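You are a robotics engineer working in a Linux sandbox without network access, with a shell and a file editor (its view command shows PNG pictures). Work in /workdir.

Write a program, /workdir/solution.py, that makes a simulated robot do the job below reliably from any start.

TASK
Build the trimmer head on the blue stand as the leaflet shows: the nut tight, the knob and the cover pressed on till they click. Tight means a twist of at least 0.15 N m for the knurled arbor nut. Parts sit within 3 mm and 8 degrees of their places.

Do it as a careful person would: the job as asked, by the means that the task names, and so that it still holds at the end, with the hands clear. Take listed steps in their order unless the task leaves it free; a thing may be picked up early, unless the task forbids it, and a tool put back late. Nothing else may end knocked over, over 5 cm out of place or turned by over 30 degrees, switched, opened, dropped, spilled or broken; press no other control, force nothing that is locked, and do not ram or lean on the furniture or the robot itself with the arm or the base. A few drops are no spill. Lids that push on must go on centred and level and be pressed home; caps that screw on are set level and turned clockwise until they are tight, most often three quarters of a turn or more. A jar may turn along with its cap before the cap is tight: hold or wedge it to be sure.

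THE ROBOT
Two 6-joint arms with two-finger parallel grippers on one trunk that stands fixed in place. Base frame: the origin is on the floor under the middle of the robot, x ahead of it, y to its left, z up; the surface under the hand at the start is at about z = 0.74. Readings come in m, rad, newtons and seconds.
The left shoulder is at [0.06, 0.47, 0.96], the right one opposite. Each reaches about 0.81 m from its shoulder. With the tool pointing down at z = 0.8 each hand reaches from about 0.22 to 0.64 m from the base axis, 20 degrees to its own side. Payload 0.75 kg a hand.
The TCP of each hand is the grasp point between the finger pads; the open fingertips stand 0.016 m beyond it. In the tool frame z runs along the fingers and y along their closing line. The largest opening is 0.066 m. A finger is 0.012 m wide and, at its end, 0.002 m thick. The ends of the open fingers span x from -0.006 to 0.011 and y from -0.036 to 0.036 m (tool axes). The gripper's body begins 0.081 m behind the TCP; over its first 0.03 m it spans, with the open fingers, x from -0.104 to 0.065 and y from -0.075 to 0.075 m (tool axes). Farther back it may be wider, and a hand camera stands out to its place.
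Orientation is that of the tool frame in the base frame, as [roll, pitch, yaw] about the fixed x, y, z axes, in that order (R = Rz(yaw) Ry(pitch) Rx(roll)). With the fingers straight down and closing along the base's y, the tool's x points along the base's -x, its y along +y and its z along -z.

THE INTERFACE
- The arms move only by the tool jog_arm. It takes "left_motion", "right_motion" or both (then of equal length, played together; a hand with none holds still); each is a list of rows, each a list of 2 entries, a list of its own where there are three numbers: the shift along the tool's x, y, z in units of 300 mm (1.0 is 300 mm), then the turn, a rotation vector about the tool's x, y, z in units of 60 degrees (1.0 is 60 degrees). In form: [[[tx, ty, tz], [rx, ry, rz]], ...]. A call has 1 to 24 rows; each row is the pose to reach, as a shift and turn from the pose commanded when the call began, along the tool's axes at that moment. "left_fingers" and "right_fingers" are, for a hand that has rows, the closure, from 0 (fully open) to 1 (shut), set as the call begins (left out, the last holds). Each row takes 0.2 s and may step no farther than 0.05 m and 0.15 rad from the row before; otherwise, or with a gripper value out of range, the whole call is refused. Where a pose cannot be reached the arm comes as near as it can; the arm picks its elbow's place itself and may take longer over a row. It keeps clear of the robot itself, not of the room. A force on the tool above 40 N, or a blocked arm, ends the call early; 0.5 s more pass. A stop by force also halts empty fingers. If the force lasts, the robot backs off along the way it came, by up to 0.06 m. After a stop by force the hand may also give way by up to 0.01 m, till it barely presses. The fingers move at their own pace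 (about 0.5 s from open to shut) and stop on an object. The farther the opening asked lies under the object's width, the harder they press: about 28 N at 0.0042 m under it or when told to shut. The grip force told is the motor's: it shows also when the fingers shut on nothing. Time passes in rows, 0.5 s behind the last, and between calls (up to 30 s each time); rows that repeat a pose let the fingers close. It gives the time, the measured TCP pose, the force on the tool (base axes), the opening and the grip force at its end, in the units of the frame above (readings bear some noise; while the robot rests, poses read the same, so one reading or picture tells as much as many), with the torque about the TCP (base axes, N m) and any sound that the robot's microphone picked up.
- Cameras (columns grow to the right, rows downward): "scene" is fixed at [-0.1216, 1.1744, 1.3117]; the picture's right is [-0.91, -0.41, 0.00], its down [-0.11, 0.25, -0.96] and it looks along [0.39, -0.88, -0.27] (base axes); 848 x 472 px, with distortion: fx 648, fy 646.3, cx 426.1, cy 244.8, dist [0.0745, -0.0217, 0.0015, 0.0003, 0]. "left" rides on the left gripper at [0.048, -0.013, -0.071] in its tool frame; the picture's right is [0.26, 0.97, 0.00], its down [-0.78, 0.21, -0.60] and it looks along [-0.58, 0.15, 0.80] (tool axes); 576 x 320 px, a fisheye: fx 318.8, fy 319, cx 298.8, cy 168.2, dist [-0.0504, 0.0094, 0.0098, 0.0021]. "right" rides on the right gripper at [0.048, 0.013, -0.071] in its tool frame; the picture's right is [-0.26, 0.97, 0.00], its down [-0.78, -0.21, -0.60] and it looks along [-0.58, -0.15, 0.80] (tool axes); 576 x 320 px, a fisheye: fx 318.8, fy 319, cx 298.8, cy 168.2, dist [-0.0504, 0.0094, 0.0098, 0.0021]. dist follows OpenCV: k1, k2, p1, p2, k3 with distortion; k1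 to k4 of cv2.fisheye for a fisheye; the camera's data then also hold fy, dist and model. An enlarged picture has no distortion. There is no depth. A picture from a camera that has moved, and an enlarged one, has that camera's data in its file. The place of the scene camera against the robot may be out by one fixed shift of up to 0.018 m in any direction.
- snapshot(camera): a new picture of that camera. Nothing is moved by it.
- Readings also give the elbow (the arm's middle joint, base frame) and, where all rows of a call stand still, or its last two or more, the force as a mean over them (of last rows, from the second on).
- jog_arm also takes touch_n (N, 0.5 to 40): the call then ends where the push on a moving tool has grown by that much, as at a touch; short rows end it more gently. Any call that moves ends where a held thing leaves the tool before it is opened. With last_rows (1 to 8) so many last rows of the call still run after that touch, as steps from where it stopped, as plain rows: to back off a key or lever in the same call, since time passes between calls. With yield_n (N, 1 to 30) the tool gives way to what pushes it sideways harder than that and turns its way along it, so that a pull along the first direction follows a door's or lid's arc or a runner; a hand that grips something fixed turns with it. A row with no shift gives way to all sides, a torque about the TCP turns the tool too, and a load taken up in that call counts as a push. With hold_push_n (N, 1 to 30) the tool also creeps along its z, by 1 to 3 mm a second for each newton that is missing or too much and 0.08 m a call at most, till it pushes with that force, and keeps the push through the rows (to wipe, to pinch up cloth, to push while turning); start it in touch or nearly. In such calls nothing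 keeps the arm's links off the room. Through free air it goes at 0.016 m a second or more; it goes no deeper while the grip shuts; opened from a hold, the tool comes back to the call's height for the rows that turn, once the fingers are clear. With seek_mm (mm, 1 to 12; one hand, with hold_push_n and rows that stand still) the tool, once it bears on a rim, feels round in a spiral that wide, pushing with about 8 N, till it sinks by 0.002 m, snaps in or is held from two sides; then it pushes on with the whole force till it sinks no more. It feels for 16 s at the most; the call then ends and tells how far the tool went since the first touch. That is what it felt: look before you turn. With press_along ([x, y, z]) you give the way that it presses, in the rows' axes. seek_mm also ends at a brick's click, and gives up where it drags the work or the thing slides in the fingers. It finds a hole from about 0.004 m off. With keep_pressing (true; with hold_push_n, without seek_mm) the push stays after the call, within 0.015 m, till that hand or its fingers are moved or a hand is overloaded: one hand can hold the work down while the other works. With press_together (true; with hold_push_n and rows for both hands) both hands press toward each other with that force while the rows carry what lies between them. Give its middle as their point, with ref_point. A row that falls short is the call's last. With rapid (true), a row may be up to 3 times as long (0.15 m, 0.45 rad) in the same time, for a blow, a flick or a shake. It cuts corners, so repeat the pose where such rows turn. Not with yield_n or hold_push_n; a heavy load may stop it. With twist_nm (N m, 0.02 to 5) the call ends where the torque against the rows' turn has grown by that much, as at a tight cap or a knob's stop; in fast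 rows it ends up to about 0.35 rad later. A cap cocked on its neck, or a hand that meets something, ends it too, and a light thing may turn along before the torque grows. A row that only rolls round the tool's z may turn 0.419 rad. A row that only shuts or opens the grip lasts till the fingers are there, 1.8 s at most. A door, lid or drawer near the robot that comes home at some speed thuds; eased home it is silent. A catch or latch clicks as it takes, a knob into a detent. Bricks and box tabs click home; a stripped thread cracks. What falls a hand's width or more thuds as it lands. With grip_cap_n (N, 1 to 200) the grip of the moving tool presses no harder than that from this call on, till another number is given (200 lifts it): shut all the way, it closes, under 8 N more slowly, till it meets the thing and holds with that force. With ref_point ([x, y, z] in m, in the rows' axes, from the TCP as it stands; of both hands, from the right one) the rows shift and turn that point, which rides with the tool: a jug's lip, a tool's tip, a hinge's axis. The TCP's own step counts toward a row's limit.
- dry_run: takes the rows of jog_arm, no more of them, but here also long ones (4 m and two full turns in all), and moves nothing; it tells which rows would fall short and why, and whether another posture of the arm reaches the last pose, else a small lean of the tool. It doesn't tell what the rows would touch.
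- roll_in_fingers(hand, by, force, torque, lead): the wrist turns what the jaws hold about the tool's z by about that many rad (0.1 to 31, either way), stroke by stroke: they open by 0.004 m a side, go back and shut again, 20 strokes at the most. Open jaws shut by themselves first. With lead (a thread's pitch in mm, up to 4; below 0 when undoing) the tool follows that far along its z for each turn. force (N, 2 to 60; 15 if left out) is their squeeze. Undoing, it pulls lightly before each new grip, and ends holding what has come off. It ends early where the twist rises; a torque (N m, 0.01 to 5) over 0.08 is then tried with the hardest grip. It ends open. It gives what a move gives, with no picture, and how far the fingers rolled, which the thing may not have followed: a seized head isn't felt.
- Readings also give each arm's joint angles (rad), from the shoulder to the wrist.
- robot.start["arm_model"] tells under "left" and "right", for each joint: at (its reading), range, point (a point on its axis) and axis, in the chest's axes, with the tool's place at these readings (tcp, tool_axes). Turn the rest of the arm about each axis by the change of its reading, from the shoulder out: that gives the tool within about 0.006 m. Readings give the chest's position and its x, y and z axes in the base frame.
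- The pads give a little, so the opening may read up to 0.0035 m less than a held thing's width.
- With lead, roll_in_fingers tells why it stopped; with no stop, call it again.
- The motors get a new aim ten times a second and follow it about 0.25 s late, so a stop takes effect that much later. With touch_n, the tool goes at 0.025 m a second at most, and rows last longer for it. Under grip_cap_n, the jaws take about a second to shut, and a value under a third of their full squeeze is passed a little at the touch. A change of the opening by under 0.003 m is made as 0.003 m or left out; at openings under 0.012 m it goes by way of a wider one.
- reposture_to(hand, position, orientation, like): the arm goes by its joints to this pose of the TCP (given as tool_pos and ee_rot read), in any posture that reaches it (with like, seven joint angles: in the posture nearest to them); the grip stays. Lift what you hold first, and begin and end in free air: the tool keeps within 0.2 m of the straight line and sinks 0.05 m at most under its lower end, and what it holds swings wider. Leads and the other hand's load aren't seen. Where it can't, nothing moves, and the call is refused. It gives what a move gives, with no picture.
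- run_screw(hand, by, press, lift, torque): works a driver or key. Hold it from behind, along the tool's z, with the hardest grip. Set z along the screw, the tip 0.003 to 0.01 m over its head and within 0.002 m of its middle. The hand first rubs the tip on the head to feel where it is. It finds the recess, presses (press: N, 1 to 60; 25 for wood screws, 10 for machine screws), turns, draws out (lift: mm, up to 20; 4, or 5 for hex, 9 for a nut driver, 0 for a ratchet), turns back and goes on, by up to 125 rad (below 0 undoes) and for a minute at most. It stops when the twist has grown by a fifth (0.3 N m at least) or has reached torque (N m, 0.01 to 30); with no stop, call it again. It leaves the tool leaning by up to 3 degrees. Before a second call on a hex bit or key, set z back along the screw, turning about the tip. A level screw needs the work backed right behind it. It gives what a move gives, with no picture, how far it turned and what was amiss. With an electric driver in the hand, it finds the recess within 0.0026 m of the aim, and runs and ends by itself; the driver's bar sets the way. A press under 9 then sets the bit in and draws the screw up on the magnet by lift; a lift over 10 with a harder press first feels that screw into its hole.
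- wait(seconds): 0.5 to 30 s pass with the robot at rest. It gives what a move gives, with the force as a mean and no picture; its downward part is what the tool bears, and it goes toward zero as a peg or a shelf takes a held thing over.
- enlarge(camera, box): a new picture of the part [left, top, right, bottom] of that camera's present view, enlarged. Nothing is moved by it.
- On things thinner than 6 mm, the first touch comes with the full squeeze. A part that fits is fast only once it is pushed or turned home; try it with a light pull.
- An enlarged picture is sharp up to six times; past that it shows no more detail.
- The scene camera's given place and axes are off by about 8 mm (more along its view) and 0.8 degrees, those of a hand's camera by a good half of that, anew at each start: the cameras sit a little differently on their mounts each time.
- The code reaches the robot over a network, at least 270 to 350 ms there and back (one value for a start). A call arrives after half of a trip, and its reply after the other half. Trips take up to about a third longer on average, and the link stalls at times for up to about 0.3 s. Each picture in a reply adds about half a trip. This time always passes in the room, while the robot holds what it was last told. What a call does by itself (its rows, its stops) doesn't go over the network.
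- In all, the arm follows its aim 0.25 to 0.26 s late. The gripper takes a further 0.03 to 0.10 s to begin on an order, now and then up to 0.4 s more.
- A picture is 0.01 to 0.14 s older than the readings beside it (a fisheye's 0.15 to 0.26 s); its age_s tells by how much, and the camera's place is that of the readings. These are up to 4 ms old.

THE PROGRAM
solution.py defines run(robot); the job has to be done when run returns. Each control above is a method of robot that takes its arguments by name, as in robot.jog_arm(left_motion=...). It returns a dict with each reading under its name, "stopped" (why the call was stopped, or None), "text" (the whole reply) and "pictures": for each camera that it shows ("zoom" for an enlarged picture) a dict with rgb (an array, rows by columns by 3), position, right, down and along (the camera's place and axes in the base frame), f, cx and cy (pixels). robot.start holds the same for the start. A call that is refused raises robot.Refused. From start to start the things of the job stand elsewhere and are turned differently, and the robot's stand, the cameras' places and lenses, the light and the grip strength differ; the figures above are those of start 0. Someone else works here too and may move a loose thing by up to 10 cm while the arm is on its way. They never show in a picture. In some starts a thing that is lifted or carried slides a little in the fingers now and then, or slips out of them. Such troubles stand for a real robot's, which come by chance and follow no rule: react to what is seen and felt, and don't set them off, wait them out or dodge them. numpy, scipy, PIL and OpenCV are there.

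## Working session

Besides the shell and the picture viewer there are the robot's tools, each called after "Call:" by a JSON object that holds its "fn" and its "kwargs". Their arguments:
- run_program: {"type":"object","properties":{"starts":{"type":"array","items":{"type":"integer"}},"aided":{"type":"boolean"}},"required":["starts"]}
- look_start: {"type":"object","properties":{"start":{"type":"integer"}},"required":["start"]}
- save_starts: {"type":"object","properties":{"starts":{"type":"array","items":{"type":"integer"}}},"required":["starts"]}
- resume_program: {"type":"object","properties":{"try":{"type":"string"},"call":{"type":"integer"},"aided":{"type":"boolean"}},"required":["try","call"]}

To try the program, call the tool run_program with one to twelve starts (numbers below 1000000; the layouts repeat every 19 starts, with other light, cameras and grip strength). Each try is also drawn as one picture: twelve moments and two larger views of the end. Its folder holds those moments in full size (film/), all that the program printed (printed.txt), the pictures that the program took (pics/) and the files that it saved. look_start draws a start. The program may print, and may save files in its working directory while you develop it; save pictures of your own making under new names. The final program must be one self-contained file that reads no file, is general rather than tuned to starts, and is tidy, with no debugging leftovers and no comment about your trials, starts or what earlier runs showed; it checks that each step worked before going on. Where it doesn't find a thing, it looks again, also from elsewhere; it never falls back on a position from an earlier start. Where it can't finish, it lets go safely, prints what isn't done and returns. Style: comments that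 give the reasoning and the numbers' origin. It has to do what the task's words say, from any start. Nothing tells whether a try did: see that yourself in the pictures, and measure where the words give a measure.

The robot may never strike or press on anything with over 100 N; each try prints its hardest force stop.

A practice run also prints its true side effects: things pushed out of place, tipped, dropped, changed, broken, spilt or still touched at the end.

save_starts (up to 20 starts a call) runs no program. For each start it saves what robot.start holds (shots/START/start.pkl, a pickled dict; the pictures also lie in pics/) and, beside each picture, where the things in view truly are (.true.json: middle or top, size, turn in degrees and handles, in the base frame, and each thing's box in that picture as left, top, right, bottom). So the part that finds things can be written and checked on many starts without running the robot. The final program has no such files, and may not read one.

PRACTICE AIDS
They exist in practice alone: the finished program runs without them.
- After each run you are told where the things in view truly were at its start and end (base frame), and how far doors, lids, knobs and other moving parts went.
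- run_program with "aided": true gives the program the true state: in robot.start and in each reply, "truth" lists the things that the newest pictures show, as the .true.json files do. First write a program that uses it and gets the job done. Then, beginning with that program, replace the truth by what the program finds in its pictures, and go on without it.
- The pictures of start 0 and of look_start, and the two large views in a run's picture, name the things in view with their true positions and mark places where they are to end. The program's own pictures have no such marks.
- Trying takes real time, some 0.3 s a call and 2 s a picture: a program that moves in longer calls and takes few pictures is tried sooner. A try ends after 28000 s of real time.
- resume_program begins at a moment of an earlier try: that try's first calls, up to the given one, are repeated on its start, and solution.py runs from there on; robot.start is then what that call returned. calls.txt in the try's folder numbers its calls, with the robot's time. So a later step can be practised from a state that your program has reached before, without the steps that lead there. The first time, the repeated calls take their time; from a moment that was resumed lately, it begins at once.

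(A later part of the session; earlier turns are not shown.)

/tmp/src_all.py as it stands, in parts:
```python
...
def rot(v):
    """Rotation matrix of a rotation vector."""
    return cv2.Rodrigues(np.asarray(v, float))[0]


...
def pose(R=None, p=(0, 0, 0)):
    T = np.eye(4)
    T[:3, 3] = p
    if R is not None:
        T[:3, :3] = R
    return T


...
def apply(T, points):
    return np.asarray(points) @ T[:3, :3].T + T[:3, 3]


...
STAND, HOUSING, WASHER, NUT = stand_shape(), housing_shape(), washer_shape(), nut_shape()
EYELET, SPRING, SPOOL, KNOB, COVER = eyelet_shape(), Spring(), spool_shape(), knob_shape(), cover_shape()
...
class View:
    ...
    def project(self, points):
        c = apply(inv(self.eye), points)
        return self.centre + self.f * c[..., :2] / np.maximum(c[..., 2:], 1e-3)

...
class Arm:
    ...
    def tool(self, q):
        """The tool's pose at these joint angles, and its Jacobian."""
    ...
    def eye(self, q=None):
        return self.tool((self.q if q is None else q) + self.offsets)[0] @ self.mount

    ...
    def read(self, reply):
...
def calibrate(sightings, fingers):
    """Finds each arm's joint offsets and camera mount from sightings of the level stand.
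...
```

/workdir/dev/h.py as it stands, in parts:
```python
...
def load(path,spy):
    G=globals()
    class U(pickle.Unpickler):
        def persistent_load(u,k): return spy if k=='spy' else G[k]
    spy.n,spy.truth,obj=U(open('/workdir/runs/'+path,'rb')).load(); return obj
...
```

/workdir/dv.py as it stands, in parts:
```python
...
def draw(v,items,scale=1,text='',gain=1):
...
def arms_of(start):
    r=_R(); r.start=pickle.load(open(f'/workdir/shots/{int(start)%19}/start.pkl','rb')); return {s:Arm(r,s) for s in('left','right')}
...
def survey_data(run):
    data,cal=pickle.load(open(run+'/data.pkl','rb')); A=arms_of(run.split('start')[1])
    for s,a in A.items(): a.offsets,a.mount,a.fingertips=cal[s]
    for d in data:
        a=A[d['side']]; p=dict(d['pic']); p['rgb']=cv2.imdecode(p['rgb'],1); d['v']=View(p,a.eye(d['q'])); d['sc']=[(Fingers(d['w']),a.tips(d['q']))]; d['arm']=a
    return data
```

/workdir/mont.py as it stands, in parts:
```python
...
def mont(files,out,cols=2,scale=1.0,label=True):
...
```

```bash
cd /workdir && cat dev/c4.py dv.py truth.py build.sh mont.py
```

```text
import pickle
np.set_printoptions(precision=1,suppress=True,linewidth=200)
def run(robot):
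    data=[]; truth={}
    def upd(r):
        seen={}
        for t in r.get('truth') or []: seen.setdefault(t['name'],[]).append(t)
        for k,v in seen.items():
            truth[k]=v if k!='line eyelet' or len(v)==2 else v+[t for t in truth.get(k,[]) if norm(np.array(t['centre'])-v[0]['centre'])>.005][:1]
    upd(robot.start)
    class Spy:
        def __getattr__(s,n): return getattr(robot,n)
        def enlarge(s,**k):
            r=robot.enlarge(**k); upd(r); return r
    arms=[Arm(Spy(),s) for s in('left','right')]
    def keep(tag,a,v): data.append(dict(tag=tag,side=a.side,q=a.q,w=a.width,truth=dict(truth),pic=dict(rgb=cv2.imencode('.jpg',v.rgb,[1,96])[1],f=v.f,cx=v.centre[0],cy=v.centre[1]))); return v
    for a in arms: a.sync(a.need(a.parked()))
    S=[];log=[];F={};stay=0;last=None
    for a in arms:
        sg=np.sign(a.shoulder[1])
        a.travel(pose(hand_down(-sg*.35,.2),[.33,.13*sg,1.03])); keep('first',a,a.zoom((288,90),230))
        f=fit_fingers(a); F[a]=f.T
        for turn,lean,d in((0,0,.24),(-1.1,0,.2),(-.6,.35,.22),(0,-.25,.19),(.6,.35,.22),(1.1,0,.2)):
            t=truth['arbor stand'][0]; T=shift(*t['centre'][:2],TABLE)@spin(t['yaw']*DEG)
            a.travel(a.gaze(T[:3,3]+.02*UP,d,turn,lean,.3)); v=keep('stand',a,a.look(T[:3,3]+.02*UP,.09))
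            t=truth['arbor stand'][0]; T=shift(*t['centre'][:2],TABLE)@spin(t['yaw']*DEG)
            if last is not None and norm(T[:3,3]-last)>.002: stay+=1
            last=T[:3,3]; ray=unit(T[:3,3]-v.eye[:3,3])
            f=search(v,STAND,[shift(*ray*z)@T for z in np.arange(-.02,.021,.005)],.04,firmness(.02,.08,.08),[(Fingers(a.width),a.tips())])
            if f.score>.55: S.append((a,a.q,inv(v.eye)@f.T,stay)); m=calibrate(S,F)
            if turn==0 and lean==0: keep('survey',a,a.zoom((288,60),200))
            log.append((a.side,a.q,inv(v.eye)@f.T,stay,f.score))
        done=set()
        for turn in -.6,.6:
            c=np.array(truth['housing board' if sg>0 else 'spool board'][0]['centre'])
            a.travel(a.gaze(c,.33,turn,0,.15)); v=keep('survey',a,a.zoom((288,30),200))
            for k,ts in list(truth.items()):
                for i,t in enumerate(ts):
                    if 'size' not in t or max(t['size'])>.11 or (k,tuple(t['centre'])) in done: continue
                    c=np.array(t['centre']); u=a.pixel(c)
                    if 90<u[0]<486 and -15<u[1]<110: done.add((k,tuple(t['centre']))); keep((k,t),a,a.look(c,max(t['size'])*.7+.015))
        for k,ts in list(truth.items()):
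            for t in ts:
                if t.get('tilt',0)>3 and max(t.get('size',[1]))<.11 and (k.split()[-1] in'housing nut eyelet washer')==(sg>0):
                    c=np.array(t['centre']); a.travel(a.gaze(c,.2)); keep((k,t),a,a.look(c,max(t['size'])*.7+.015))
        a.travel(a.parked())
    pickle.dump((log,{a.side:F[a] for a in arms}),open('log.pkl','wb'))
    pickle.dump((data,{a.side:(a.offsets,a.mount,a.fingertips) for a in arms}),open('data.pkl','wb'))
"""dev helpers"""
import glob,json,pickle,cv2,numpy as np,sys,time
np.set_printoptions(precision=4,suppress=True,linewidth=170)
from mont import mont
from truth import truth
def load_src(upto='99'):
    g={}
    src=''.join(open(f).read() for f in sorted(glob.glob('/workdir/src/*.py')) if f.split('/')[-1][:2]<=upto)
    open('/tmp/src_all.py','w').write(src)
    exec(compile(src,'/tmp/src_all.py','exec'),g); return g
globals().update({k:v for k,v in load_src().items() if not k.startswith('__')})
def pic(path):
    d=json.load(open(path.replace('.png','.json'))); d['rgb']=cv2.imread(path)[:,:,::-1].copy(); return d
def eye_of(d):
    return pose(Rotation.from_matrix(np.array([d['right'],d['down'],d['along']]).T).as_matrix(),d['position'])
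def view(run,n):
    d=pic(glob.glob(f'/workdir/runs/{run}*/pics/{n:03d}_zoom.png')[0]); return View(d,eye_of(d))
def draw(v,items,scale=1,text='',gain=1):
    im=cv2.resize(np.clip(v.rgb[:,:,::-1].astype(float)*gain,0,255).astype(np.uint8),None,fx=scale,fy=scale,interpolation=cv2.INTER_CUBIC)
    for it in items:
        sh,T=it[:2]; sc=it[2] if len(it)>2 else ()
        P,D=seen_edges(v,sh,T,sc)
        if not len(P): continue
        uv,n=outline(v,T,P,D); o,c=v.crossings(uv,n,3); ok=(c*np.exp(-.5*(o/1.3)**2)).max(1)>.4
        for p,k in zip(uv,ok): cv2.circle(im,tuple(np.round(((p+.5)*scale-.5)*8).astype(int)),10,(0,255,0) if k else (0,0,255),-1,cv2.LINE_AA,3)
    cv2.putText(im,text,(4,16),0,.5,(0,255,255),1,cv2.LINE_AA)
    return im
def shape_fit(make,par,obs,free=None,rounds=(6,4,3,3),screens=None):
    """obs: list of [view,T]; fits dimensions and poses together"""
    from scipy.optimize import least_squares
    par=dict(par); free=free or list(par)
    for reach in rounds:
        sh=make(**par); data=[]
        for i,ob in enumerate(obs):
            v,T=ob[:2]; sc=ob[2] if len(ob)>2 else ()
            T=ob[1]=refine(v,sh,T,firmness(.02,.2,.2 if sh.fold else 1e-3,T[:3,2]),sc,(reach,3)).T
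            eye=apply(inv(T),v.eye[:3,3])/MM; P,D=sh.edges(eye); Pv,_=seen_edges(v,sh,T,sc)
            idx=np.array([np.abs(P*MM-p).sum(1).argmin() for p in Pv])
            uv,n=outline(v,T,P[idx]*MM,D[idx]); o,c=v.crossings(uv,n,reach)
            like=c*np.exp(-.5*(o/(reach/2))**2); k=like.argmax(1); r=np.arange(len(k))
            dP=[]
            for f in free:
                p2=dict(par); p2[f]+=1e-4; P2=make(**p2).edges(eye)[0]
                dP.append((P2-P)[idx]/1e-4 if len(P2)==len(P) else 0*P[idx])
            data.append((v,T,P[idx],np.array(dP),uv+n*o[r,k][:,None],n,np.sqrt(like[r,k])))
        m=len(free)
        def res(x):
            out=[x[:m]*2]
            for i,(v,T,P,dP,tg,n,w) in enumerate(data):
                d=x[m+6*i:m+6*i+6]; Q=P+np.tensordot(x[:m],dP,1)
                out+=[((v.project(apply(nudged(T,d*1e-3),Q*MM))-tg)*n).sum(1)*w,d*1e-3,[0 if sh.fold else d[3:]@T[:3,2]*100]]
            return np.concatenate(out)
        s=least_squares(res,np.zeros(m+6*len(obs)),loss='soft_l1',f_scale=.7)
        for f,d in zip(free,s.x): par[f]+=d
        for i,ob in enumerate(obs): ob[1]=nudged(ob[1],s.x[m+6*i:m+6*i+6]*1e-3)
    sd=np.sqrt(np.diag(np.linalg.pinv(s.jac.T@s.jac)))[:m]
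    print(', '.join(f'{f}={par[f]:.2f}(±{e:.2f})' for f,e in zip(free,sd)))
    return par
import inspect
def defaults(f): return {k:v.default for k,v in inspect.signature(f).parameters.items()}
def dataset(name,runs='007'):
    out=[]
    for f in sorted(glob.glob(f'/workdir/runs/{runs}_*/data.pkl')):
        data,model=pickle.load(open(f,'rb'))
        for d in data:
            if d['name']==name:
                p=dict(d['pic']); p['rgb']=cv2.imdecode(p['rgb'],1); d['v']=View(p,eye_of(p)); d['run']=f.split('/')[-2]; d['model']=model; out.append(d)
    return out
def tpose(t,h):
    return pose(rot(UP*t['yaw']*DEG),np.array(t['centre'])-[0,0,h*MM/2])
class _R: pass
def arms_of(start):
    r=_R(); r.start=pickle.load(open(f'/workdir/shots/{int(start)%19}/start.pkl','rb')); return {s:Arm(r,s) for s in('left','right')}
def caldata(name):
    cal=pickle.load(open('/workdir/cal007.pkl','rb')); D=dataset(name); A={}
    for d in D:
        a=A.setdefault(d['run'],None) or arms_of(d['run'].split('start')[1]); A[d['run']]=a; a=a[d['arm']]
        a.offsets,a.mount,a.fingertips=cal[d['run'],d['arm']]; d['v'].eye=a.eye(d['q']); d['sc']=[(Fingers(d['w']),a.tips(d['q']))]
    return D
def shape_fit2(make,par,obs,free,rounds=(6,4,3,3),level=True):
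    """obs: dicts v,P(pose),sc,group; views of a group share their pose to 0.5 mm"""
    par=dict(par); m=len(free); G=sorted({o['group'] for o in obs})
    for reach in rounds:
        sh=make(**par); sh2=[make(**dict(par,**{f:par[f]+1e-4})) for f in free]; N=m+6*len(obs); H=np.zeros((N,N)); b=np.zeros(N)
        H[:m,:m]+=np.eye(m)*.5
        for i,o in enumerate(obs):
            v=o['v']; f=refine(v,sh,o['P'],firmness(.001,.01,.1 if sh.fold else 1e-3,o['P'][:3,2]),o['sc'],(reach,)); T=o['P']=f.T; o['score']=f.score
            eye=apply(inv(T),v.eye[:3,3])/MM; P,D=sh.edges(eye); Pv,_=seen_edges(v,sh,T,o['sc'])
            idx=np.array([np.abs(P*MM-p).sum(1).argmin() for p in Pv]); uv,n=outline(v,T,P[idx]*MM,D[idx]); of,c=v.crossings(uv,n,reach)
            like=c*np.exp(-.5*(of/(reach/2.2))**2); k=like.argmax(1); r=np.arange(len(k)); w=like[r,k]/4; e=of[r,k]; J=[]
            for s2 in sh2:
                P2=s2.edges(eye)[0]; J.append(((v.project(apply(T,P2[idx]*MM))-uv)*n).sum(1)/1e-4 if len(P2)==len(P) else 0*e)
            for d in np.eye(6)*1e-6: J.append(((v.project(apply(nudged(T,d),P[idx]*MM))-uv)*n).sum(1)/1e-6)
            J=np.array(J).T; I=np.r_[np.arange(m),m+6*i+np.arange(6)]; H[np.ix_(I,I)]+=J.T@(w[:,None]*J); b[I]+=J.T@(w*e)
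            I=I[m:]; H[np.ix_(I,I)]+=firmness(.02,.2,.2 if sh.fold else 1e-3,T[:3,2])
            if o.get('level'): H[I[3:5],I[3:5]]+=1/.004**2; b[I[3:5]]+=np.cross(T[:3,2],UP)[:2]/.004**2
        for g in G:
            ids=[i for i,o in enumerate(obs) if o['group']==g]; C=(np.eye(len(ids))-1/len(ids))/.0005**2
            for k in range(3):
                I=m+6*np.array(ids)+k; H[np.ix_(I,I)]+=C; b[I]-=C@[obs[i]['P'][k,3] for i in ids]
        x=np.linalg.solve(H,b)
        for f,d in zip(free,x): par[f]+=d
        for i,o in enumerate(obs): o['P']=nudged(o['P'],x[m+6*i:m+6*i+6])
    print(', '.join(f'{f}={par[f]:.2f}(±{e:.2f})' for f,e in zip(free,np.sqrt(np.diag(np.linalg.inv(H))))))
    print('scores',' '.join('%.2f'%o['score'] for o in obs),'z',[round(float(np.mean([o['P'][2,3] for o in obs if o['group']==g])),4) for g in G])
    return par
def survey_data(run):
    data,cal=pickle.load(open(run+'/data.pkl','rb')); A=arms_of(run.split('start')[1])
    for s,a in A.items(): a.offsets,a.mount,a.fingertips=cal[s]
    for d in data:
        a=A[d['side']]; p=dict(d['pic']); p['rgb']=cv2.imdecode(p['rgb'],1); d['v']=View(p,a.eye(d['q'])); d['sc']=[(Fingers(d['w']),a.tips(d['q']))]; d['arm']=a
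    return data
import json
def truth(s):
    t={}
    for c in ['scene','left','right']:
        for th in json.load(open(f'/workdir/shots/{s%19}/pics/000_{c}.true.json'))['things']:
            if 'size' in th: t[(th['name'],tuple(th['centre']))]=th
    return list(t.values())
#!/bin/bash
# build.sh [dev main] : concatenates the sources into solution.py
cd /workdir; cat src/*.py "$@" > solution.py; python3 -c "import ast;ast.parse(open('solution.py').read())"
import sys, cv2, numpy as np
def mont(files,out,cols=2,scale=1.0,label=True):
    ims=[]
    for f in files:
        im=cv2.imread(f) if isinstance(f,str) else f
        if scale!=1: im=cv2.resize(im,None,fx=scale,fy=scale,interpolation=cv2.INTER_CUBIC if scale>1 else cv2.INTER_AREA)
        im=im.copy()
        if label and isinstance(f,str): cv2.putText(im,'/'.join(f.split('/')[-3:]).replace('/pics',''),(4,14),0,0.45,(0,255,255),1,cv2.LINE_AA)
        ims.append(im)
    h=max(i.shape[0] for i in ims); w=max(i.shape[1] for i in ims)
    rows=(len(ims)+cols-1)//cols
    M=np.zeros((rows*h,cols*w,3),np.uint8)
    for k,i in enumerate(ims): M[k//cols*h:k//cols*h+i.shape[0],k%cols*w:k%cols*w+i.shape[1]]=i
    cv2.imwrite(out,M)
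if __name__=='__main__':
    mont(sys.argv[4:],sys.argv[1],int(sys.argv[2]),float(sys.argv[3]))
```

```bash
cd /workdir && rm -f t*.py.bak && cat > t1.py <<'E'
from dv import *
ims=[];sv=[]
for run in sorted(glob.glob('runs/028_*')):
    if not glob.glob(run+'/data.pkl'): print('none',run); continue
    D=survey_data(run)
    print(run,[d['tag'] if isinstance(d['tag'],str) else d['tag'][0].split()[-1] for d in D if d['tag'] not in('stand',)])
    for d in D:
        if d['tag']=='first': ims.append(draw(d['v'],[],1,run[-2:]+d['side']))
mont(ims,'v/a.png',6,.5)
E
python3 t1.py
```

```text
runs/028_start38 ['first', 'survey', 'survey', 'housing', 'eyelet', 'nut', 'survey', 'washer', 'eyelet', 'first', 'survey', 'survey', 'spring', 'spool', 'cover', 'survey', 'knob', 'knob']
runs/028_start39 ['first', 'survey', 'survey', 'eyelet', 'eyelet', 'nut', 'survey', 'housing', 'washer', 'eyelet', 'first', 'survey', 'survey', 'spool', 'cover', 'survey', 'knob', 'spool']
runs/028_start40 ['first', 'survey', 'survey', 'housing', 'eyelet', 'nut', 'survey', 'washer', 'first', 'survey', 'survey', 'spring', 'knob', 'cover', 'survey', 'spool', 'cover']
runs/028_start42 ['first', 'survey', 'survey', 'housing', 'nut', 'survey', 'eyelet', 'washer', 'housing', 'first', 'survey', 'survey', 'spool', 'cover', 'survey', 'knob', 'spool', 'knob', 'cover']
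runs/028_start43 ['first', 'survey', 'survey', 'housing', 'nut', 'survey', 'eyelet', 'housing', 'eyelet', 'first', 'survey', 'survey', 'spool', 'cover', 'survey', 'spring']
runs/028_start44 ['first', 'survey', 'survey', 'housing', 'eyelet', 'nut', 'survey', 'first', 'survey', 'survey', 'spool', 'survey', 'spring', 'cover', 'cover']
runs/028_start45 ['first', 'survey', 'survey', 'housing', 'eyelet', 'eyelet', 'survey', 'housing', 'first', 'survey', 'survey', 'spool', 'cover', 'survey', 'spring', 'spring']
runs/028_start47 ['first', 'survey', 'survey', 'housing', 'eyelet', 'nut', 'survey', 'eyelet', 'washer', 'eyelet', 'first', 'survey', 'survey', 'spool', 'cover', 'survey']
runs/028_start49 ['first', 'survey', 'survey', 'eyelet', 'nut', 'survey', 'housing', 'eyelet', 'eyelet', 'first', 'survey', 'survey', 'spool', 'knob', 'cover', 'survey']
runs/028_start50 ['first', 'survey', 'survey', 'housing', 'eyelet', 'nut', 'survey', 'eyelet', 'eyelet', 'first', 'survey', 'survey', 'spool', 'survey', 'cover', 'cover']
runs/028_start52 ['first', 'survey', 'survey', 'housing', 'eyelet', 'survey', 'eyelet', 'washer', 'housing', 'first', 'survey', 'survey', 'spring', 'spool', 'cover', 'survey']
runs/028_start55 ['first', 'survey', 'survey', 'housing', 'eyelet', 'nut', 'survey', 'housing', 'first', 'survey', 'survey', 'spool', 'survey', 'knob', 'spring', 'knob', 'cover']
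```

View /workdir/v/a.png

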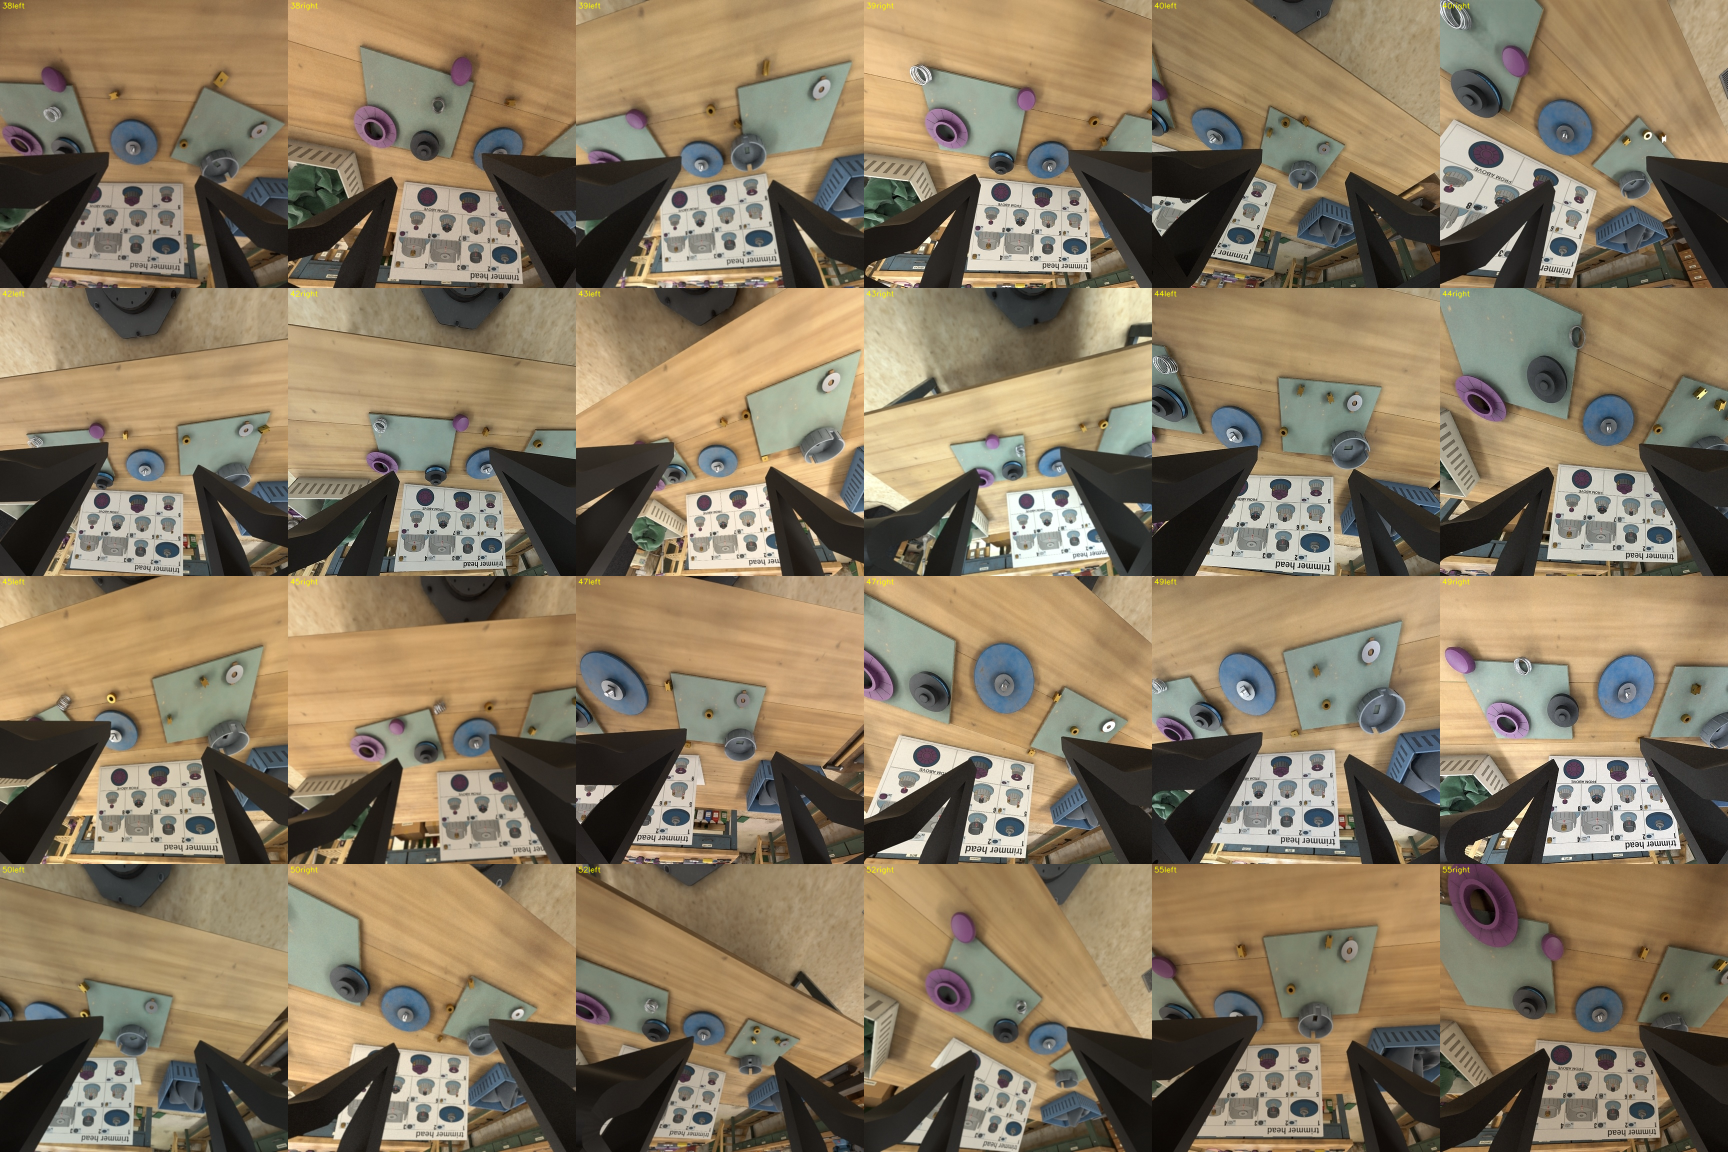

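```bash
cd /workdir && cat > t1.py <<'E'
from dv import *
ims=[];sv=[]
for run in sorted(glob.glob('runs/028_*'))[:4]:
    D=survey_data(run)
    for d in D:
        if d['tag']=='survey': ims.append(draw(d['v'],[],1,run[-2:]+d['side']))
mont(ims,'v/a.png',6,.5)
for run in sorted(glob.glob('runs/028_*')):
    print(run,open(run+'/printed.txt').read()[-200:])
    log,F=pickle.load(open(run+'/log.pkl','rb')); A=arms_of(run[-2:])
    S=[(A[s],q,C,st) for s,q,C,st,sc in log if sc>.55]
    t=time.time(); m=calibrate(S,{A[s]:F[s] for s in F})
    print(' score',np.round([l[4] for l in log],2),'stay',log[-1][3]); print(' miss',np.round(m*1e3,1),'%.1fs'%(time.time()-t))
E
python3 t1.py
```

```text
runs/028_start38 
 score [0.76 0.79 0.83 0.77 0.85 0.76 0.69 0.76 0.83 0.73 0.77 0.75] stay 0
 miss [1.  0.2 0.3 0.1 0.3 0.6 0.3 0.3 0.7 0.4 0.2 0. ] 1.1s
runs/028_start39 
 score [0.79 0.77 0.8  0.8  0.83 0.78 0.77 0.82 0.85 0.78 0.8  0.79] stay 0
 miss [0.8 1.2 0.4 0.4 0.6 0.2 0.4 0.2 0.9 0.4 0.5 0.4] 1.1s
runs/028_start40 
 score [0.8  0.83 0.84 0.81 0.77 0.79 0.78 0.8  0.81 0.84 0.82 0.82] stay 0
 miss [0.5 1.3 0.5 0.7 0.4 0.2 0.3 0.2 0.1 0.2 0.1 0.1] 1.5s
runs/028_start42 
 score [0.83 0.82 0.86 0.83 0.83 0.81 0.84 0.86 0.84 0.84 0.79 0.79] stay 0
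 miss [0.3 0.3 0.1 0.5 0.3 0.3 0.3 0.4 1.  0.7 0.4 0.2] 0.8s
runs/028_start43 
 score [0.8  0.81 0.87 0.8  0.85 0.8  0.8  0.82 0.84 0.79 0.8  0.79] stay 0
 miss [1.  0.4 0.5 0.4 0.3 0.4 0.4 0.2 0.3 0.3 0.2 0.2] 1.1s
runs/028_start44 
 score [0.83 0.84 0.86 0.84 0.82 0.77 0.77 0.79 0.85 0.77 0.79 0.81] stay 0
 miss [0.7 1.4 0.8 0.3 0.2 1.2 0.4 0.1 0.4 0.3 0.2 0.3] 1.2s
runs/028_start45 
 score [0.82 0.83 0.85 0.81 0.84 0.79 0.75 0.76 0.81 0.75 0.76 0.76] stay 0
 miss [0.5 0.2 0.2 0.3 0.4 0.1 0.4 0.2 0.4 0.4 0.5 0.2] 1.0s
runs/028_start47 
 score [0.82 0.84 0.83 0.82 0.86 0.84 0.78 0.81 0.8  0.86 0.81 0.79] stay 0
 miss [0.5 0.3 0.2 0.6 0.5 0.3 0.3 0.2 0.3 0.3 0.2 0.2] 1.1s
runs/028_start49 
 score [0.8  0.79 0.84 0.8  0.82 0.81 0.77 0.81 0.89 0.81 0.79 0.8 ] stay 0
 miss [0.2 0.1 0.3 0.1 0.4 0.3 0.3 0.2 0.3 0.4 0.3 0.4] 1.0s
runs/028_start50 
 score [0.82 0.82 0.79 0.82 0.79 0.84 0.72 0.75 0.78 0.77 0.75 0.71] stay 0
 miss [0.5 0.4 0.6 0.6 0.7 0.8 0.2 0.3 0.5 0.4 0.3 0.1] 0.8s
runs/028_start52 
 score [0.81 0.79 0.81 0.79 0.79 0.77 0.8  0.77 0.79 0.81 0.81 0.79] stay 0
 miss [0.6 0.3 0.3 0.1 0.5 0.1 0.6 0.2 0.2 1.2 0.5 0.2] 1.3s
runs/028_start55 
 score [0.85 0.82 0.84 0.86 0.82 0.8  0.77 0.8  0.81 0.77 0.78 0.78] stay 0
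 miss [0.7 0.5 0.3 0.3 0.4 0.5 0.3 0.1 0.4 0.2 0.3 0.3] 1.1s
```

View /workdir/v/a.png

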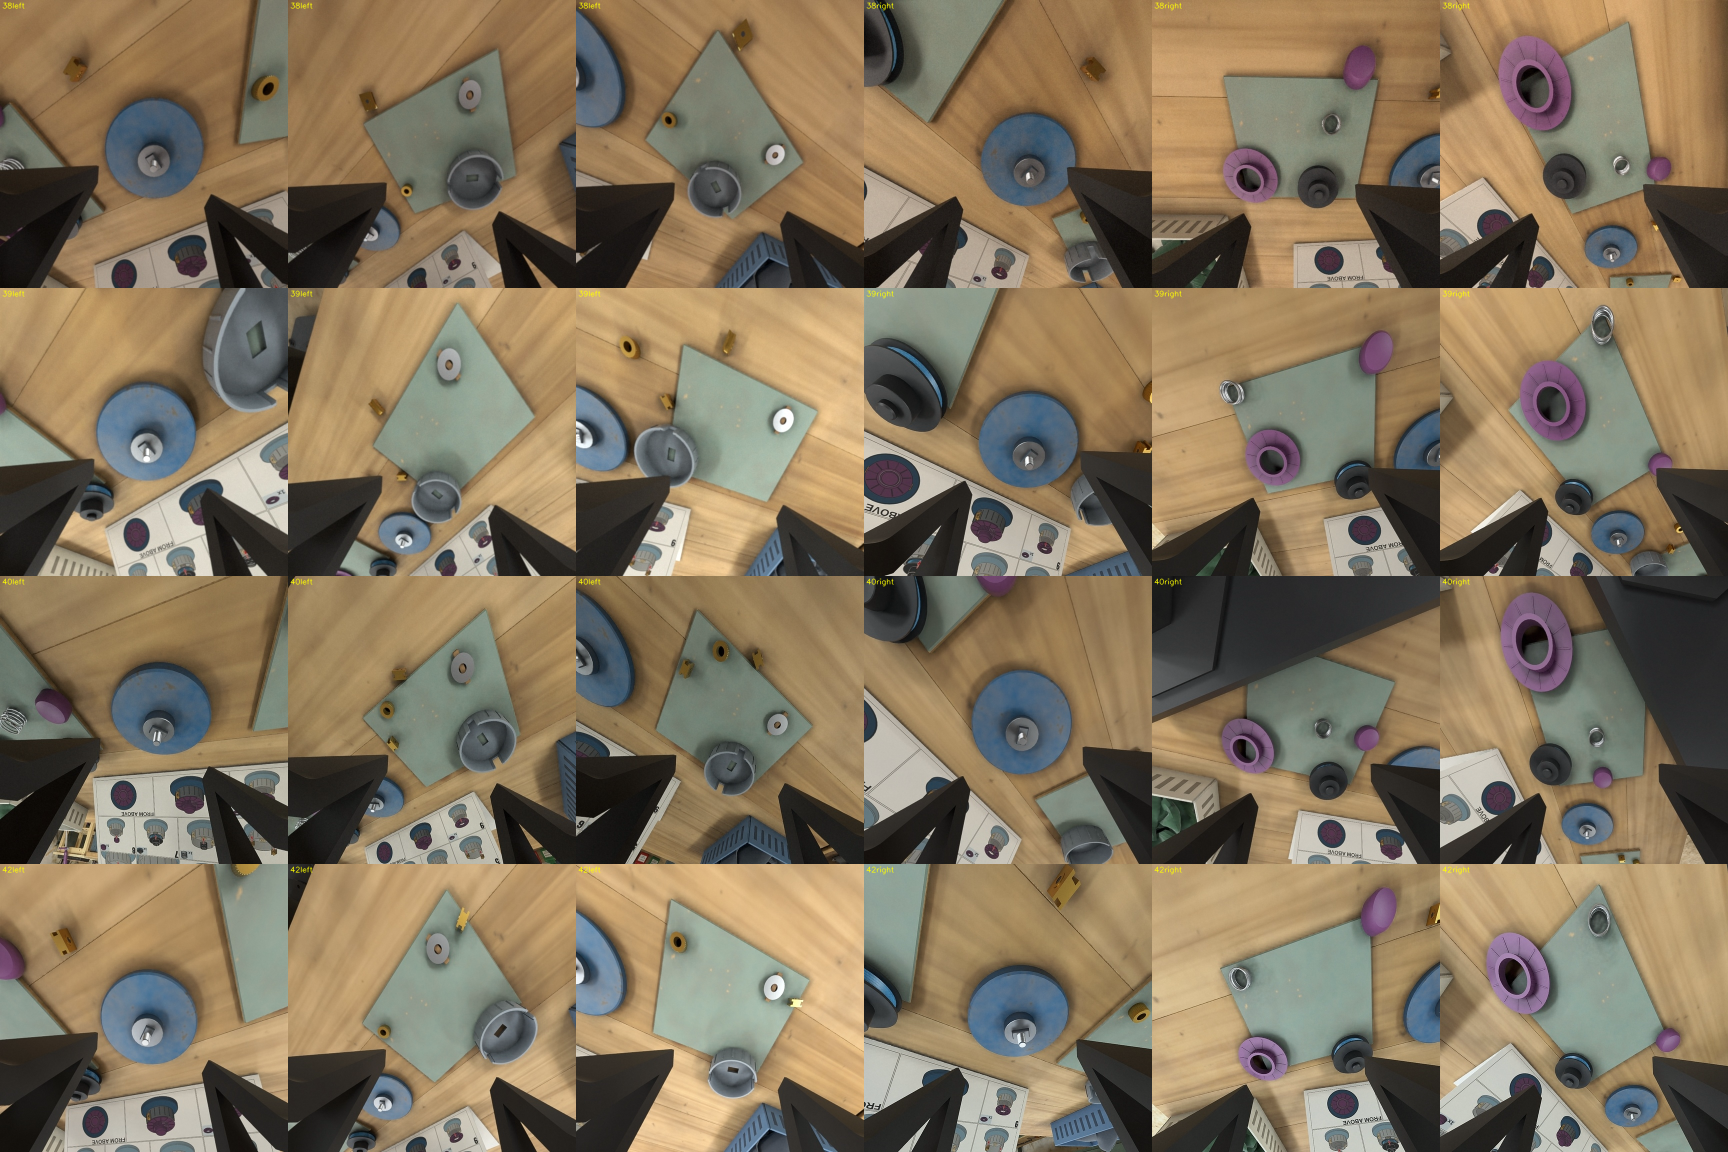

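```bash
cd /workdir && cat > t2.py <<'E'
from dv import *
from collections import defaultdict
SH={s.name:s for s in(STAND,HOUSING,WASHER,NUT,EYELET,SPRING,SPOOL,KNOB,COVER)}
st=defaultdict(list)
for run in sorted(glob.glob('runs/028_*'))+glob.glob('runs/027_*'):
    D=survey_data(run)
    for d in D:
        if d['tag']!='survey': continue
        v=d['v']; L=np.log(cv2.GaussianBlur(v.rgb,(0,0),1.2).astype(np.float32)+8)
        F=np.dstack([L[...,0]-L[...,1],L[...,2]-L[...,1],L.mean(2)])
        w=(F[...,0]>.1)&(F[...,1]<-.2)&(F[...,1]>-.7)&(F[...,2]>4.3); W=np.median(F[w],0); st['wood'].append(W)
        st['wood1'].append(np.percentile(F[w]-W,1,0)); st['wood99'].append(np.percentile(F[w]-W,99,0))
        for k,ts in d['truth'].items():
            for t in ts:
                n=k.split()[-1]
                if n not in SH and n!='board': continue
                c=np.array(t['centre'])+{'stand':[.04,0,-.01],'cover':[.035,0,0],'housing':[0,.025,-.015],'washer':[.01,0,0],'board':[0,0,0]}.get(n,[0,0,0])
                uv=v.project(c)
                if 10<uv[0]<566 and 10<uv[1]<330:
                    x,y=uv.astype(int); st[n].append(np.median(F[y-3:y+4,x-3:x+4].reshape(-1,3),0)-W)
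for k,v in st.items():
    v=np.array(v); print('%8s'%k,len(v),*[np.round(np.percentile(v[:,i],[0,10,50,90,100]),2) for i in range(3)])
E
python3 t2.py
```

```text
    wood 88 [0.12 0.16 0.2  0.24 0.26] [-0.43 -0.41 -0.34 -0.3  -0.28] [4.76 4.83 4.99 5.18 5.25]
   wood1 88 [-0.14 -0.1  -0.06 -0.04 -0.02] [-0.23 -0.08 -0.06 -0.05 -0.04] [-0.77 -0.64 -0.56 -0.45 -0.41]
  wood99 88 [0.03 0.04 0.05 0.06 0.08] [0.06 0.07 0.1  0.16 0.21] [0.09 0.14 0.19 0.28 0.37]
  eyelet 48 [-0.19 -0.1   0.05  0.13  0.24] [-0.78 -0.54 -0.41 -0.07  0.18] [-1.06 -0.85 -0.51 -0.19  0.3 ]
     nut 28 [-0.09  0.01  0.08  0.23  0.36] [-0.81 -0.65 -0.31 -0.14  0.3 ] [-2.61 -2.02 -1.1  -0.25  0.05]
 housing 12 [-0.25 -0.25 -0.25 -0.23 -0.23] [0.35 0.36 0.37 0.38 0.38] [-0.68 -0.65 -0.39 -0.24 -0.21]
  washer 28 [-0.29 -0.21 -0.19 -0.14  0.03] [0.06 0.22 0.31 0.34 0.36] [-0.36 -0.28  0.06  0.37  0.48]
   board 57 [-0.3  -0.3  -0.28 -0.27 -0.23] [0.21 0.22 0.24 0.24 0.34] [-0.18 -0.1   0.01  0.08  0.13]
  spring 31 [-0.3  -0.28 -0.23 -0.15 -0.02] [0.08 0.16 0.26 0.32 0.33] [-0.7  -0.68 -0.49  0.08  0.21]
    knob 24 [0.03 0.1  0.22 0.24 0.26] [0.54 0.61 0.7  0.72 0.73] [-0.43 -0.29 -0.2  -0.11 -0.  ]
   cover 15 [0.04 0.06 0.16 0.23 0.28] [0.54 0.57 0.66 0.73 0.78] [-0.43 -0.35 -0.18 -0.03  0.  ]
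   spool 17 [-0.24 -0.21 -0.2  -0.18 -0.17] [0.32 0.33 0.33 0.35 0.37] [-1.44 -1.29 -0.84 -0.62 -0.54]
   stand 11 [-0.55 -0.46 -0.39 -0.33 -0.32] [0.43 0.46 0.5  0.55 0.59] [-0.3  -0.28 -0.2  -0.05 -0.01]
```

```bash
cd /workdir && cat maps.py && python3 maps.py; ls -t v | head -3; python3 - <<'E'
from dv import *
A=arms_of(0)
for s,a in A.items():
    print(s); print(a.home,a.limits.T,sep='\n'); 
    T,J=a.tool(np.zeros(6)); print(T); print(J[3:].T)
    # pivots at zero
    T=np.eye(4)
    for axis,pivot,angle in zip(a.axes,a.pivots,-a.home):
        print(apply(T,pivot)-a.shoulder); R=rot(axis*angle); T=T@pose(R,pivot-R@pivot)
E
```

```text
from dv import *
ims=[]
for s in range(19):
    k=330; im=np.full((290,400,3),255,np.uint8)
    f=lambda p:(int(200-p[1]*k),int(290-(p[0]-.02)*k))
    for sg in(1,-1):
        cv2.circle(im,f((.06,.47*sg)),int(.57*k),(200,200,255),1); cv2.circle(im,f((.06,.47*sg)),int(.68*k),(230,230,230),1); cv2.circle(im,f((.06,.47*sg)),6,(0,0,0),-1)
    T=sorted(truth(s),key=lambda t:-t['size'][0]*t['size'][1])
    for t in T:
        n=t['name'].split()[-1]; c=t['centre']
        col=dict(board=(170,220,170),stand=(220,100,0),housing=(120,120,120),washer=(200,0,200),nut=(0,160,220),eyelet=(0,0,255),spring=(0,0,0),spool=(60,60,60),knob=(150,50,120),cover=(200,120,200)).get(n,(100,200,200))
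        if n in('board','eyelet') or n not in 'stand housing washer nut spring spool knob cover':
            P=[np.array(c[:2])+rot(UP*t['yaw']*DEG)[:2,:2]@(np.array(t['size'][:2])*[a,b]/2) for a,b in((1,1),(1,-1),(-1,-1),(-1,1))]
            cv2.fillPoly(im,[np.array([f(p) for p in P])],col)
        else: cv2.circle(im,f(c),int(t['size'][0]/2*k),col,-1)
        if n in('stand','housing'):
            d=flat(t['yaw']*DEG)[:2]*.05; cv2.line(im,f(c[:2]-d),f(c[:2]+d),(255,255,255))
    cv2.putText(im,str(s),(4,16),0,.6,(0,0,0),1); cv2.rectangle(im,(0,0),(399,289),(0,0,0)); ims.append(im)
mont(ims,'v/a.png',4)
print({t['name'] for s in range(19) for t in truth(s)})
{'clamp washer', 'spool board', 'bump spring', 'arbor stand', 'bump knob', 'line eyelet', 'trimmer head leaflet', 'housing board', 'wound line spool', 'knurled arbor nut', 'head cover', 'small laundry basket', 'head housing'}
a.png
b.png
left
[ 0.6309  0.1232  1.6444 -0.0005  1.3964  0.6283]
[[-3.0543 -1.8151  0.0349 -3.0543 -1.8326 -3.0543]
 [ 3.0543  1.2217  3.1067  3.0543  2.1991  3.0543]]
[[ 1.      0.0008 -0.0009  0.1195]
 [-0.0008  1.      0.      0.4702]
 [ 0.0009 -0.      1.      1.7595]
 [ 0.      0.      0.      1.    ]]
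[[ 0.      0.     -1.    ]
 [ 0.0001  1.      0.    ]
 [ 0.0001  1.     -0.    ]
 [ 0.     -0.     -1.    ]
 [ 0.      1.     -0.    ]
 [ 0.0001  0.     -1.    ]]
[ 0.      0.     -0.0481]
[-0.  0.  0.]
[0.0595 0.     0.3   ]
[0.0595 0.0001 0.5   ]
[ 0.0596 -0.      0.6   ]
[ 0.0595 -0.      0.7047]
right
[1.0734 0.4019 1.0495 0.0012 1.7125 1.0652]
[[-3.0543 -1.8151  0.0349 -3.0543 -1.8326 -3.0543]
 [ 3.0543  1.2217  3.1067  3.0543  2.1991  3.0543]]
[[ 1.     -0.0009 -0.0009  0.1195]
 [ 0.0009  1.      0.0001 -0.4699]
 [ 0.0009 -0.0001  1.      1.7595]
 [ 0.      0.      0.      1.    ]]
[[ 0.      0.      1.    ]
 [ 0.      1.      0.    ]
 [ 0.      1.      0.    ]
 [-0.0001 -0.      1.    ]
 [ 0.0001  1.      0.    ]
 [-0.0001  0.      1.    ]]
[ 0.     0.    -0.048]
[-0.  0.  0.]
[ 0.0596 -0.      0.3   ]
[0.0596 0.     0.5   ]
[ 0.0595 -0.      0.5999]
[ 0.0594 -0.      0.7048]
```

View /workdir/v/a.png

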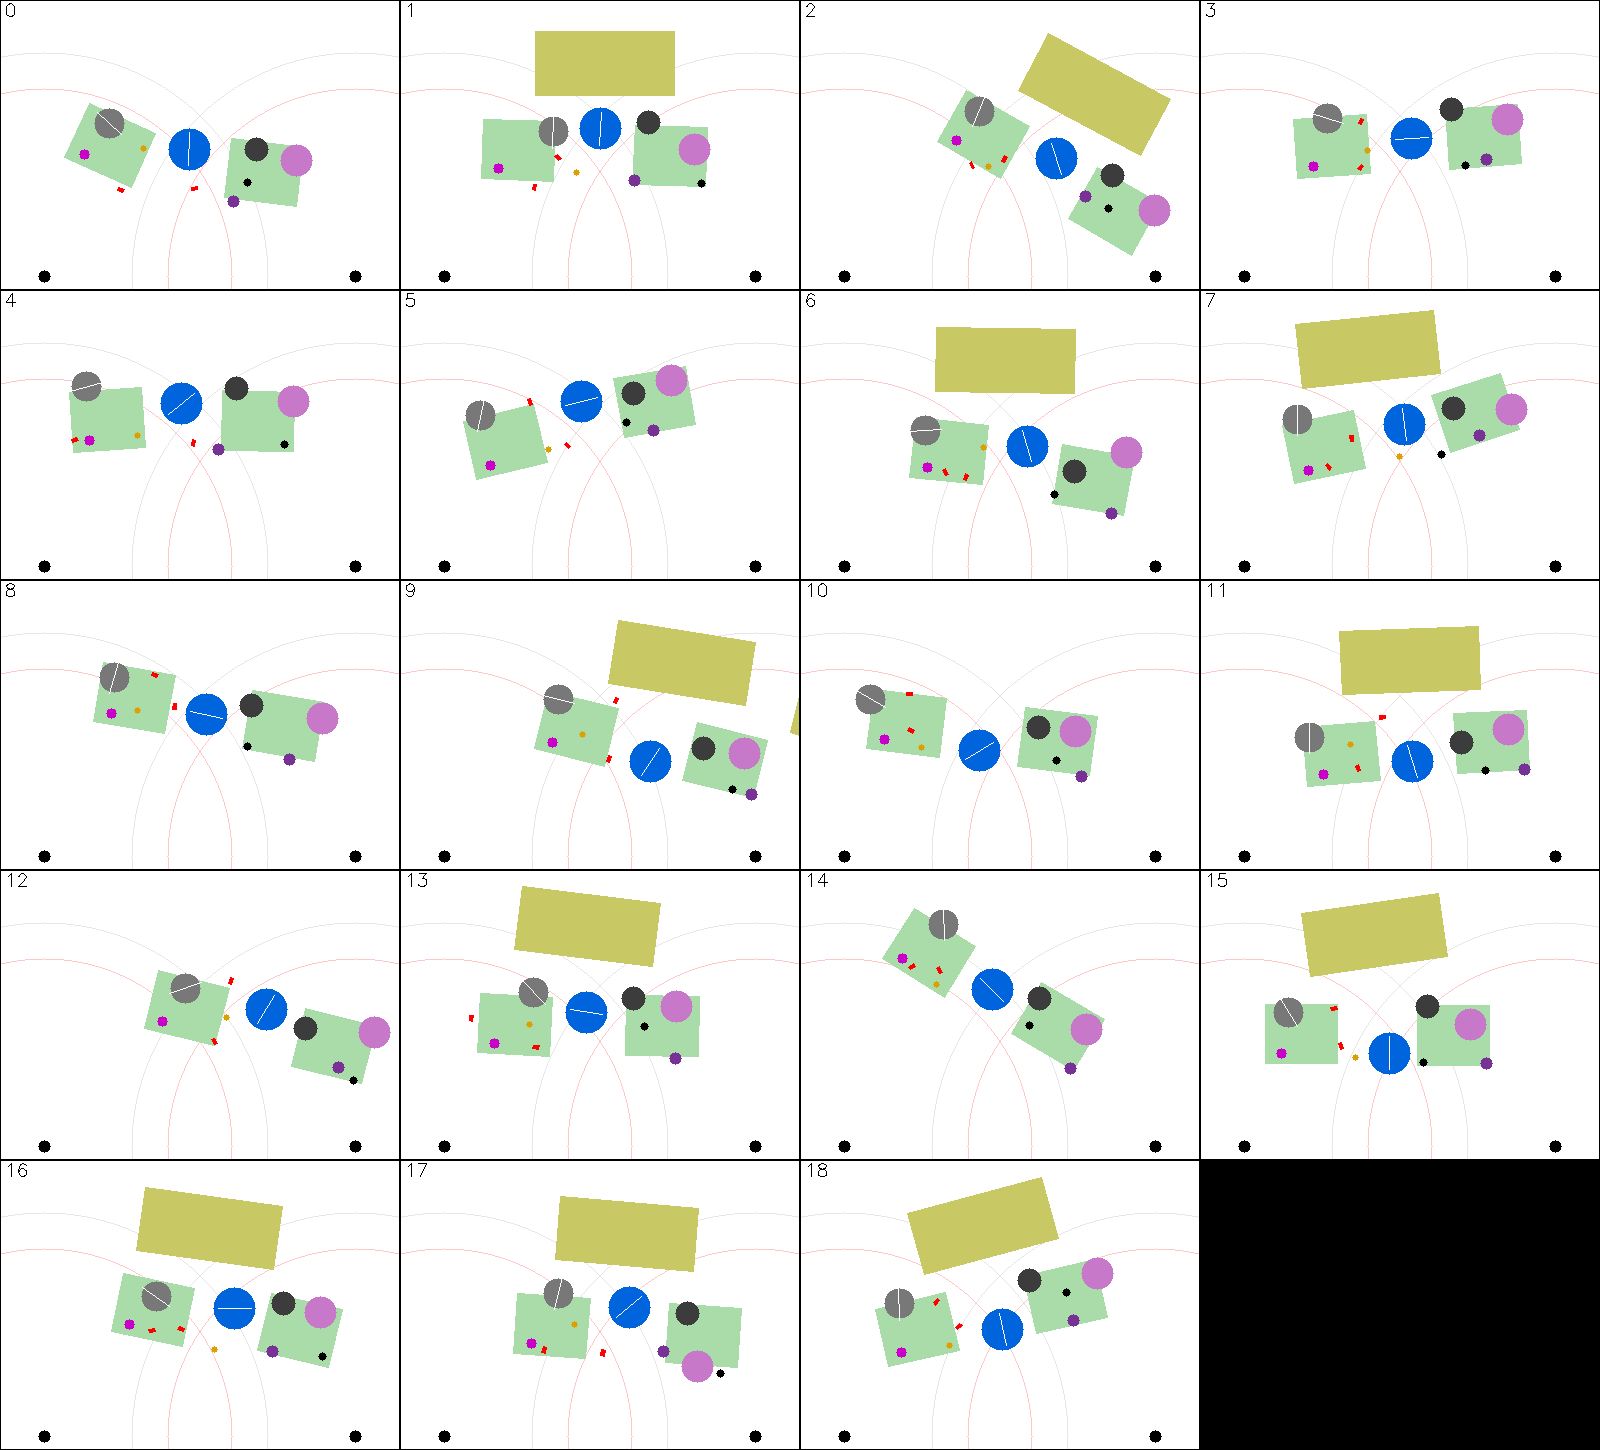

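```bash
cd /workdir && cat > t1.py <<'E'
from dv import *
ims=[]
for run in sorted(glob.glob('runs/028_*')):
    D=survey_data(run)
    for i,d in enumerate(D):
        if not isinstance(d['tag'],str) and 'eyelet' in d['tag'][0] and d['tag'][1]['tilt']>3:
            im=draw(d['v'],[],1,gain=1.2)[100:476,100:476].copy(); cv2.putText(im,run[-2:]+' %d '%i+str(d['tag'][1]['tilt']),(4,16),0,.6,(0,0,0)); ims.append(im); print(run,i,d['tag'][1])
mont(ims,'v/a.png',4,1)
E
python3 t1.py
```

```text
runs/028_start38 14 {'name': 'line eyelet', 'centre': [0.324, 0.24, 0.745], 'size': [0.01, 0.018, 0.02], 'yaw': 158.0, 'tilt': 90, 'foot_top_z': [0.74, 0.75]}
runs/028_start39 9 {'name': 'line eyelet', 'centre': [0.331, 0.199, 0.749], 'size': [0.01, 0.018, 0.02], 'yaw': -101.0, 'tilt': 90, 'foot_top_z': [0.74, 0.758]}
runs/028_start39 15 {'name': 'line eyelet', 'centre': [0.331, 0.199, 0.749], 'size': [0.01, 0.018, 0.02], 'yaw': -101.0, 'tilt': 90, 'foot_top_z': [0.74, 0.758]}
runs/028_start43 12 {'name': 'line eyelet', 'centre': [0.56, 0.213, 0.745], 'size': [0.01, 0.018, 0.02], 'yaw': 110.0, 'tilt': 90, 'foot_top_z': [0.74, 0.75]}
runs/028_start43 14 {'name': 'line eyelet', 'centre': [0.56, 0.213, 0.745], 'size': [0.01, 0.018, 0.02], 'yaw': 110.0, 'tilt': 90, 'foot_top_z': [0.74, 0.75]}
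runs/028_start47 13 {'name': 'line eyelet', 'centre': [0.534, -0.049, 0.745], 'size': [0.01, 0.018, 0.02], 'yaw': 70.0, 'tilt': 90, 'foot_top_z': [0.74, 0.75]}
runs/028_start47 15 {'name': 'line eyelet', 'centre': [0.534, -0.049, 0.745], 'size': [0.01, 0.018, 0.02], 'yaw': 70.0, 'tilt': 90, 'foot_top_z': [0.74, 0.75]}
runs/028_start49 13 {'name': 'line eyelet', 'centre': [0.483, 0.053, 0.745], 'size': [0.01, 0.018, 0.02], 'yaw': -174.0, 'tilt': 90, 'foot_top_z': [0.74, 0.75]}
runs/028_start49 14 {'name': 'line eyelet', 'centre': [0.483, 0.053, 0.745], 'size': [0.01, 0.018, 0.02], 'yaw': -174.0, 'tilt': 90, 'foot_top_z': [0.74, 0.75]}
runs/028_start50 13 {'name': 'line eyelet', 'centre': [0.563, -0.094, 0.749], 'size': [0.01, 0.018, 0.02], 'yaw': -110.0, 'tilt': 90, 'foot_top_z': [0.74, 0.758]}
runs/028_start50 14 {'name': 'line eyelet', 'centre': [0.563, -0.094, 0.749], 'size': [0.01, 0.018, 0.02], 'yaw': -110.0, 'tilt': 90, 'foot_top_z': [0.74, 0.758]}
```

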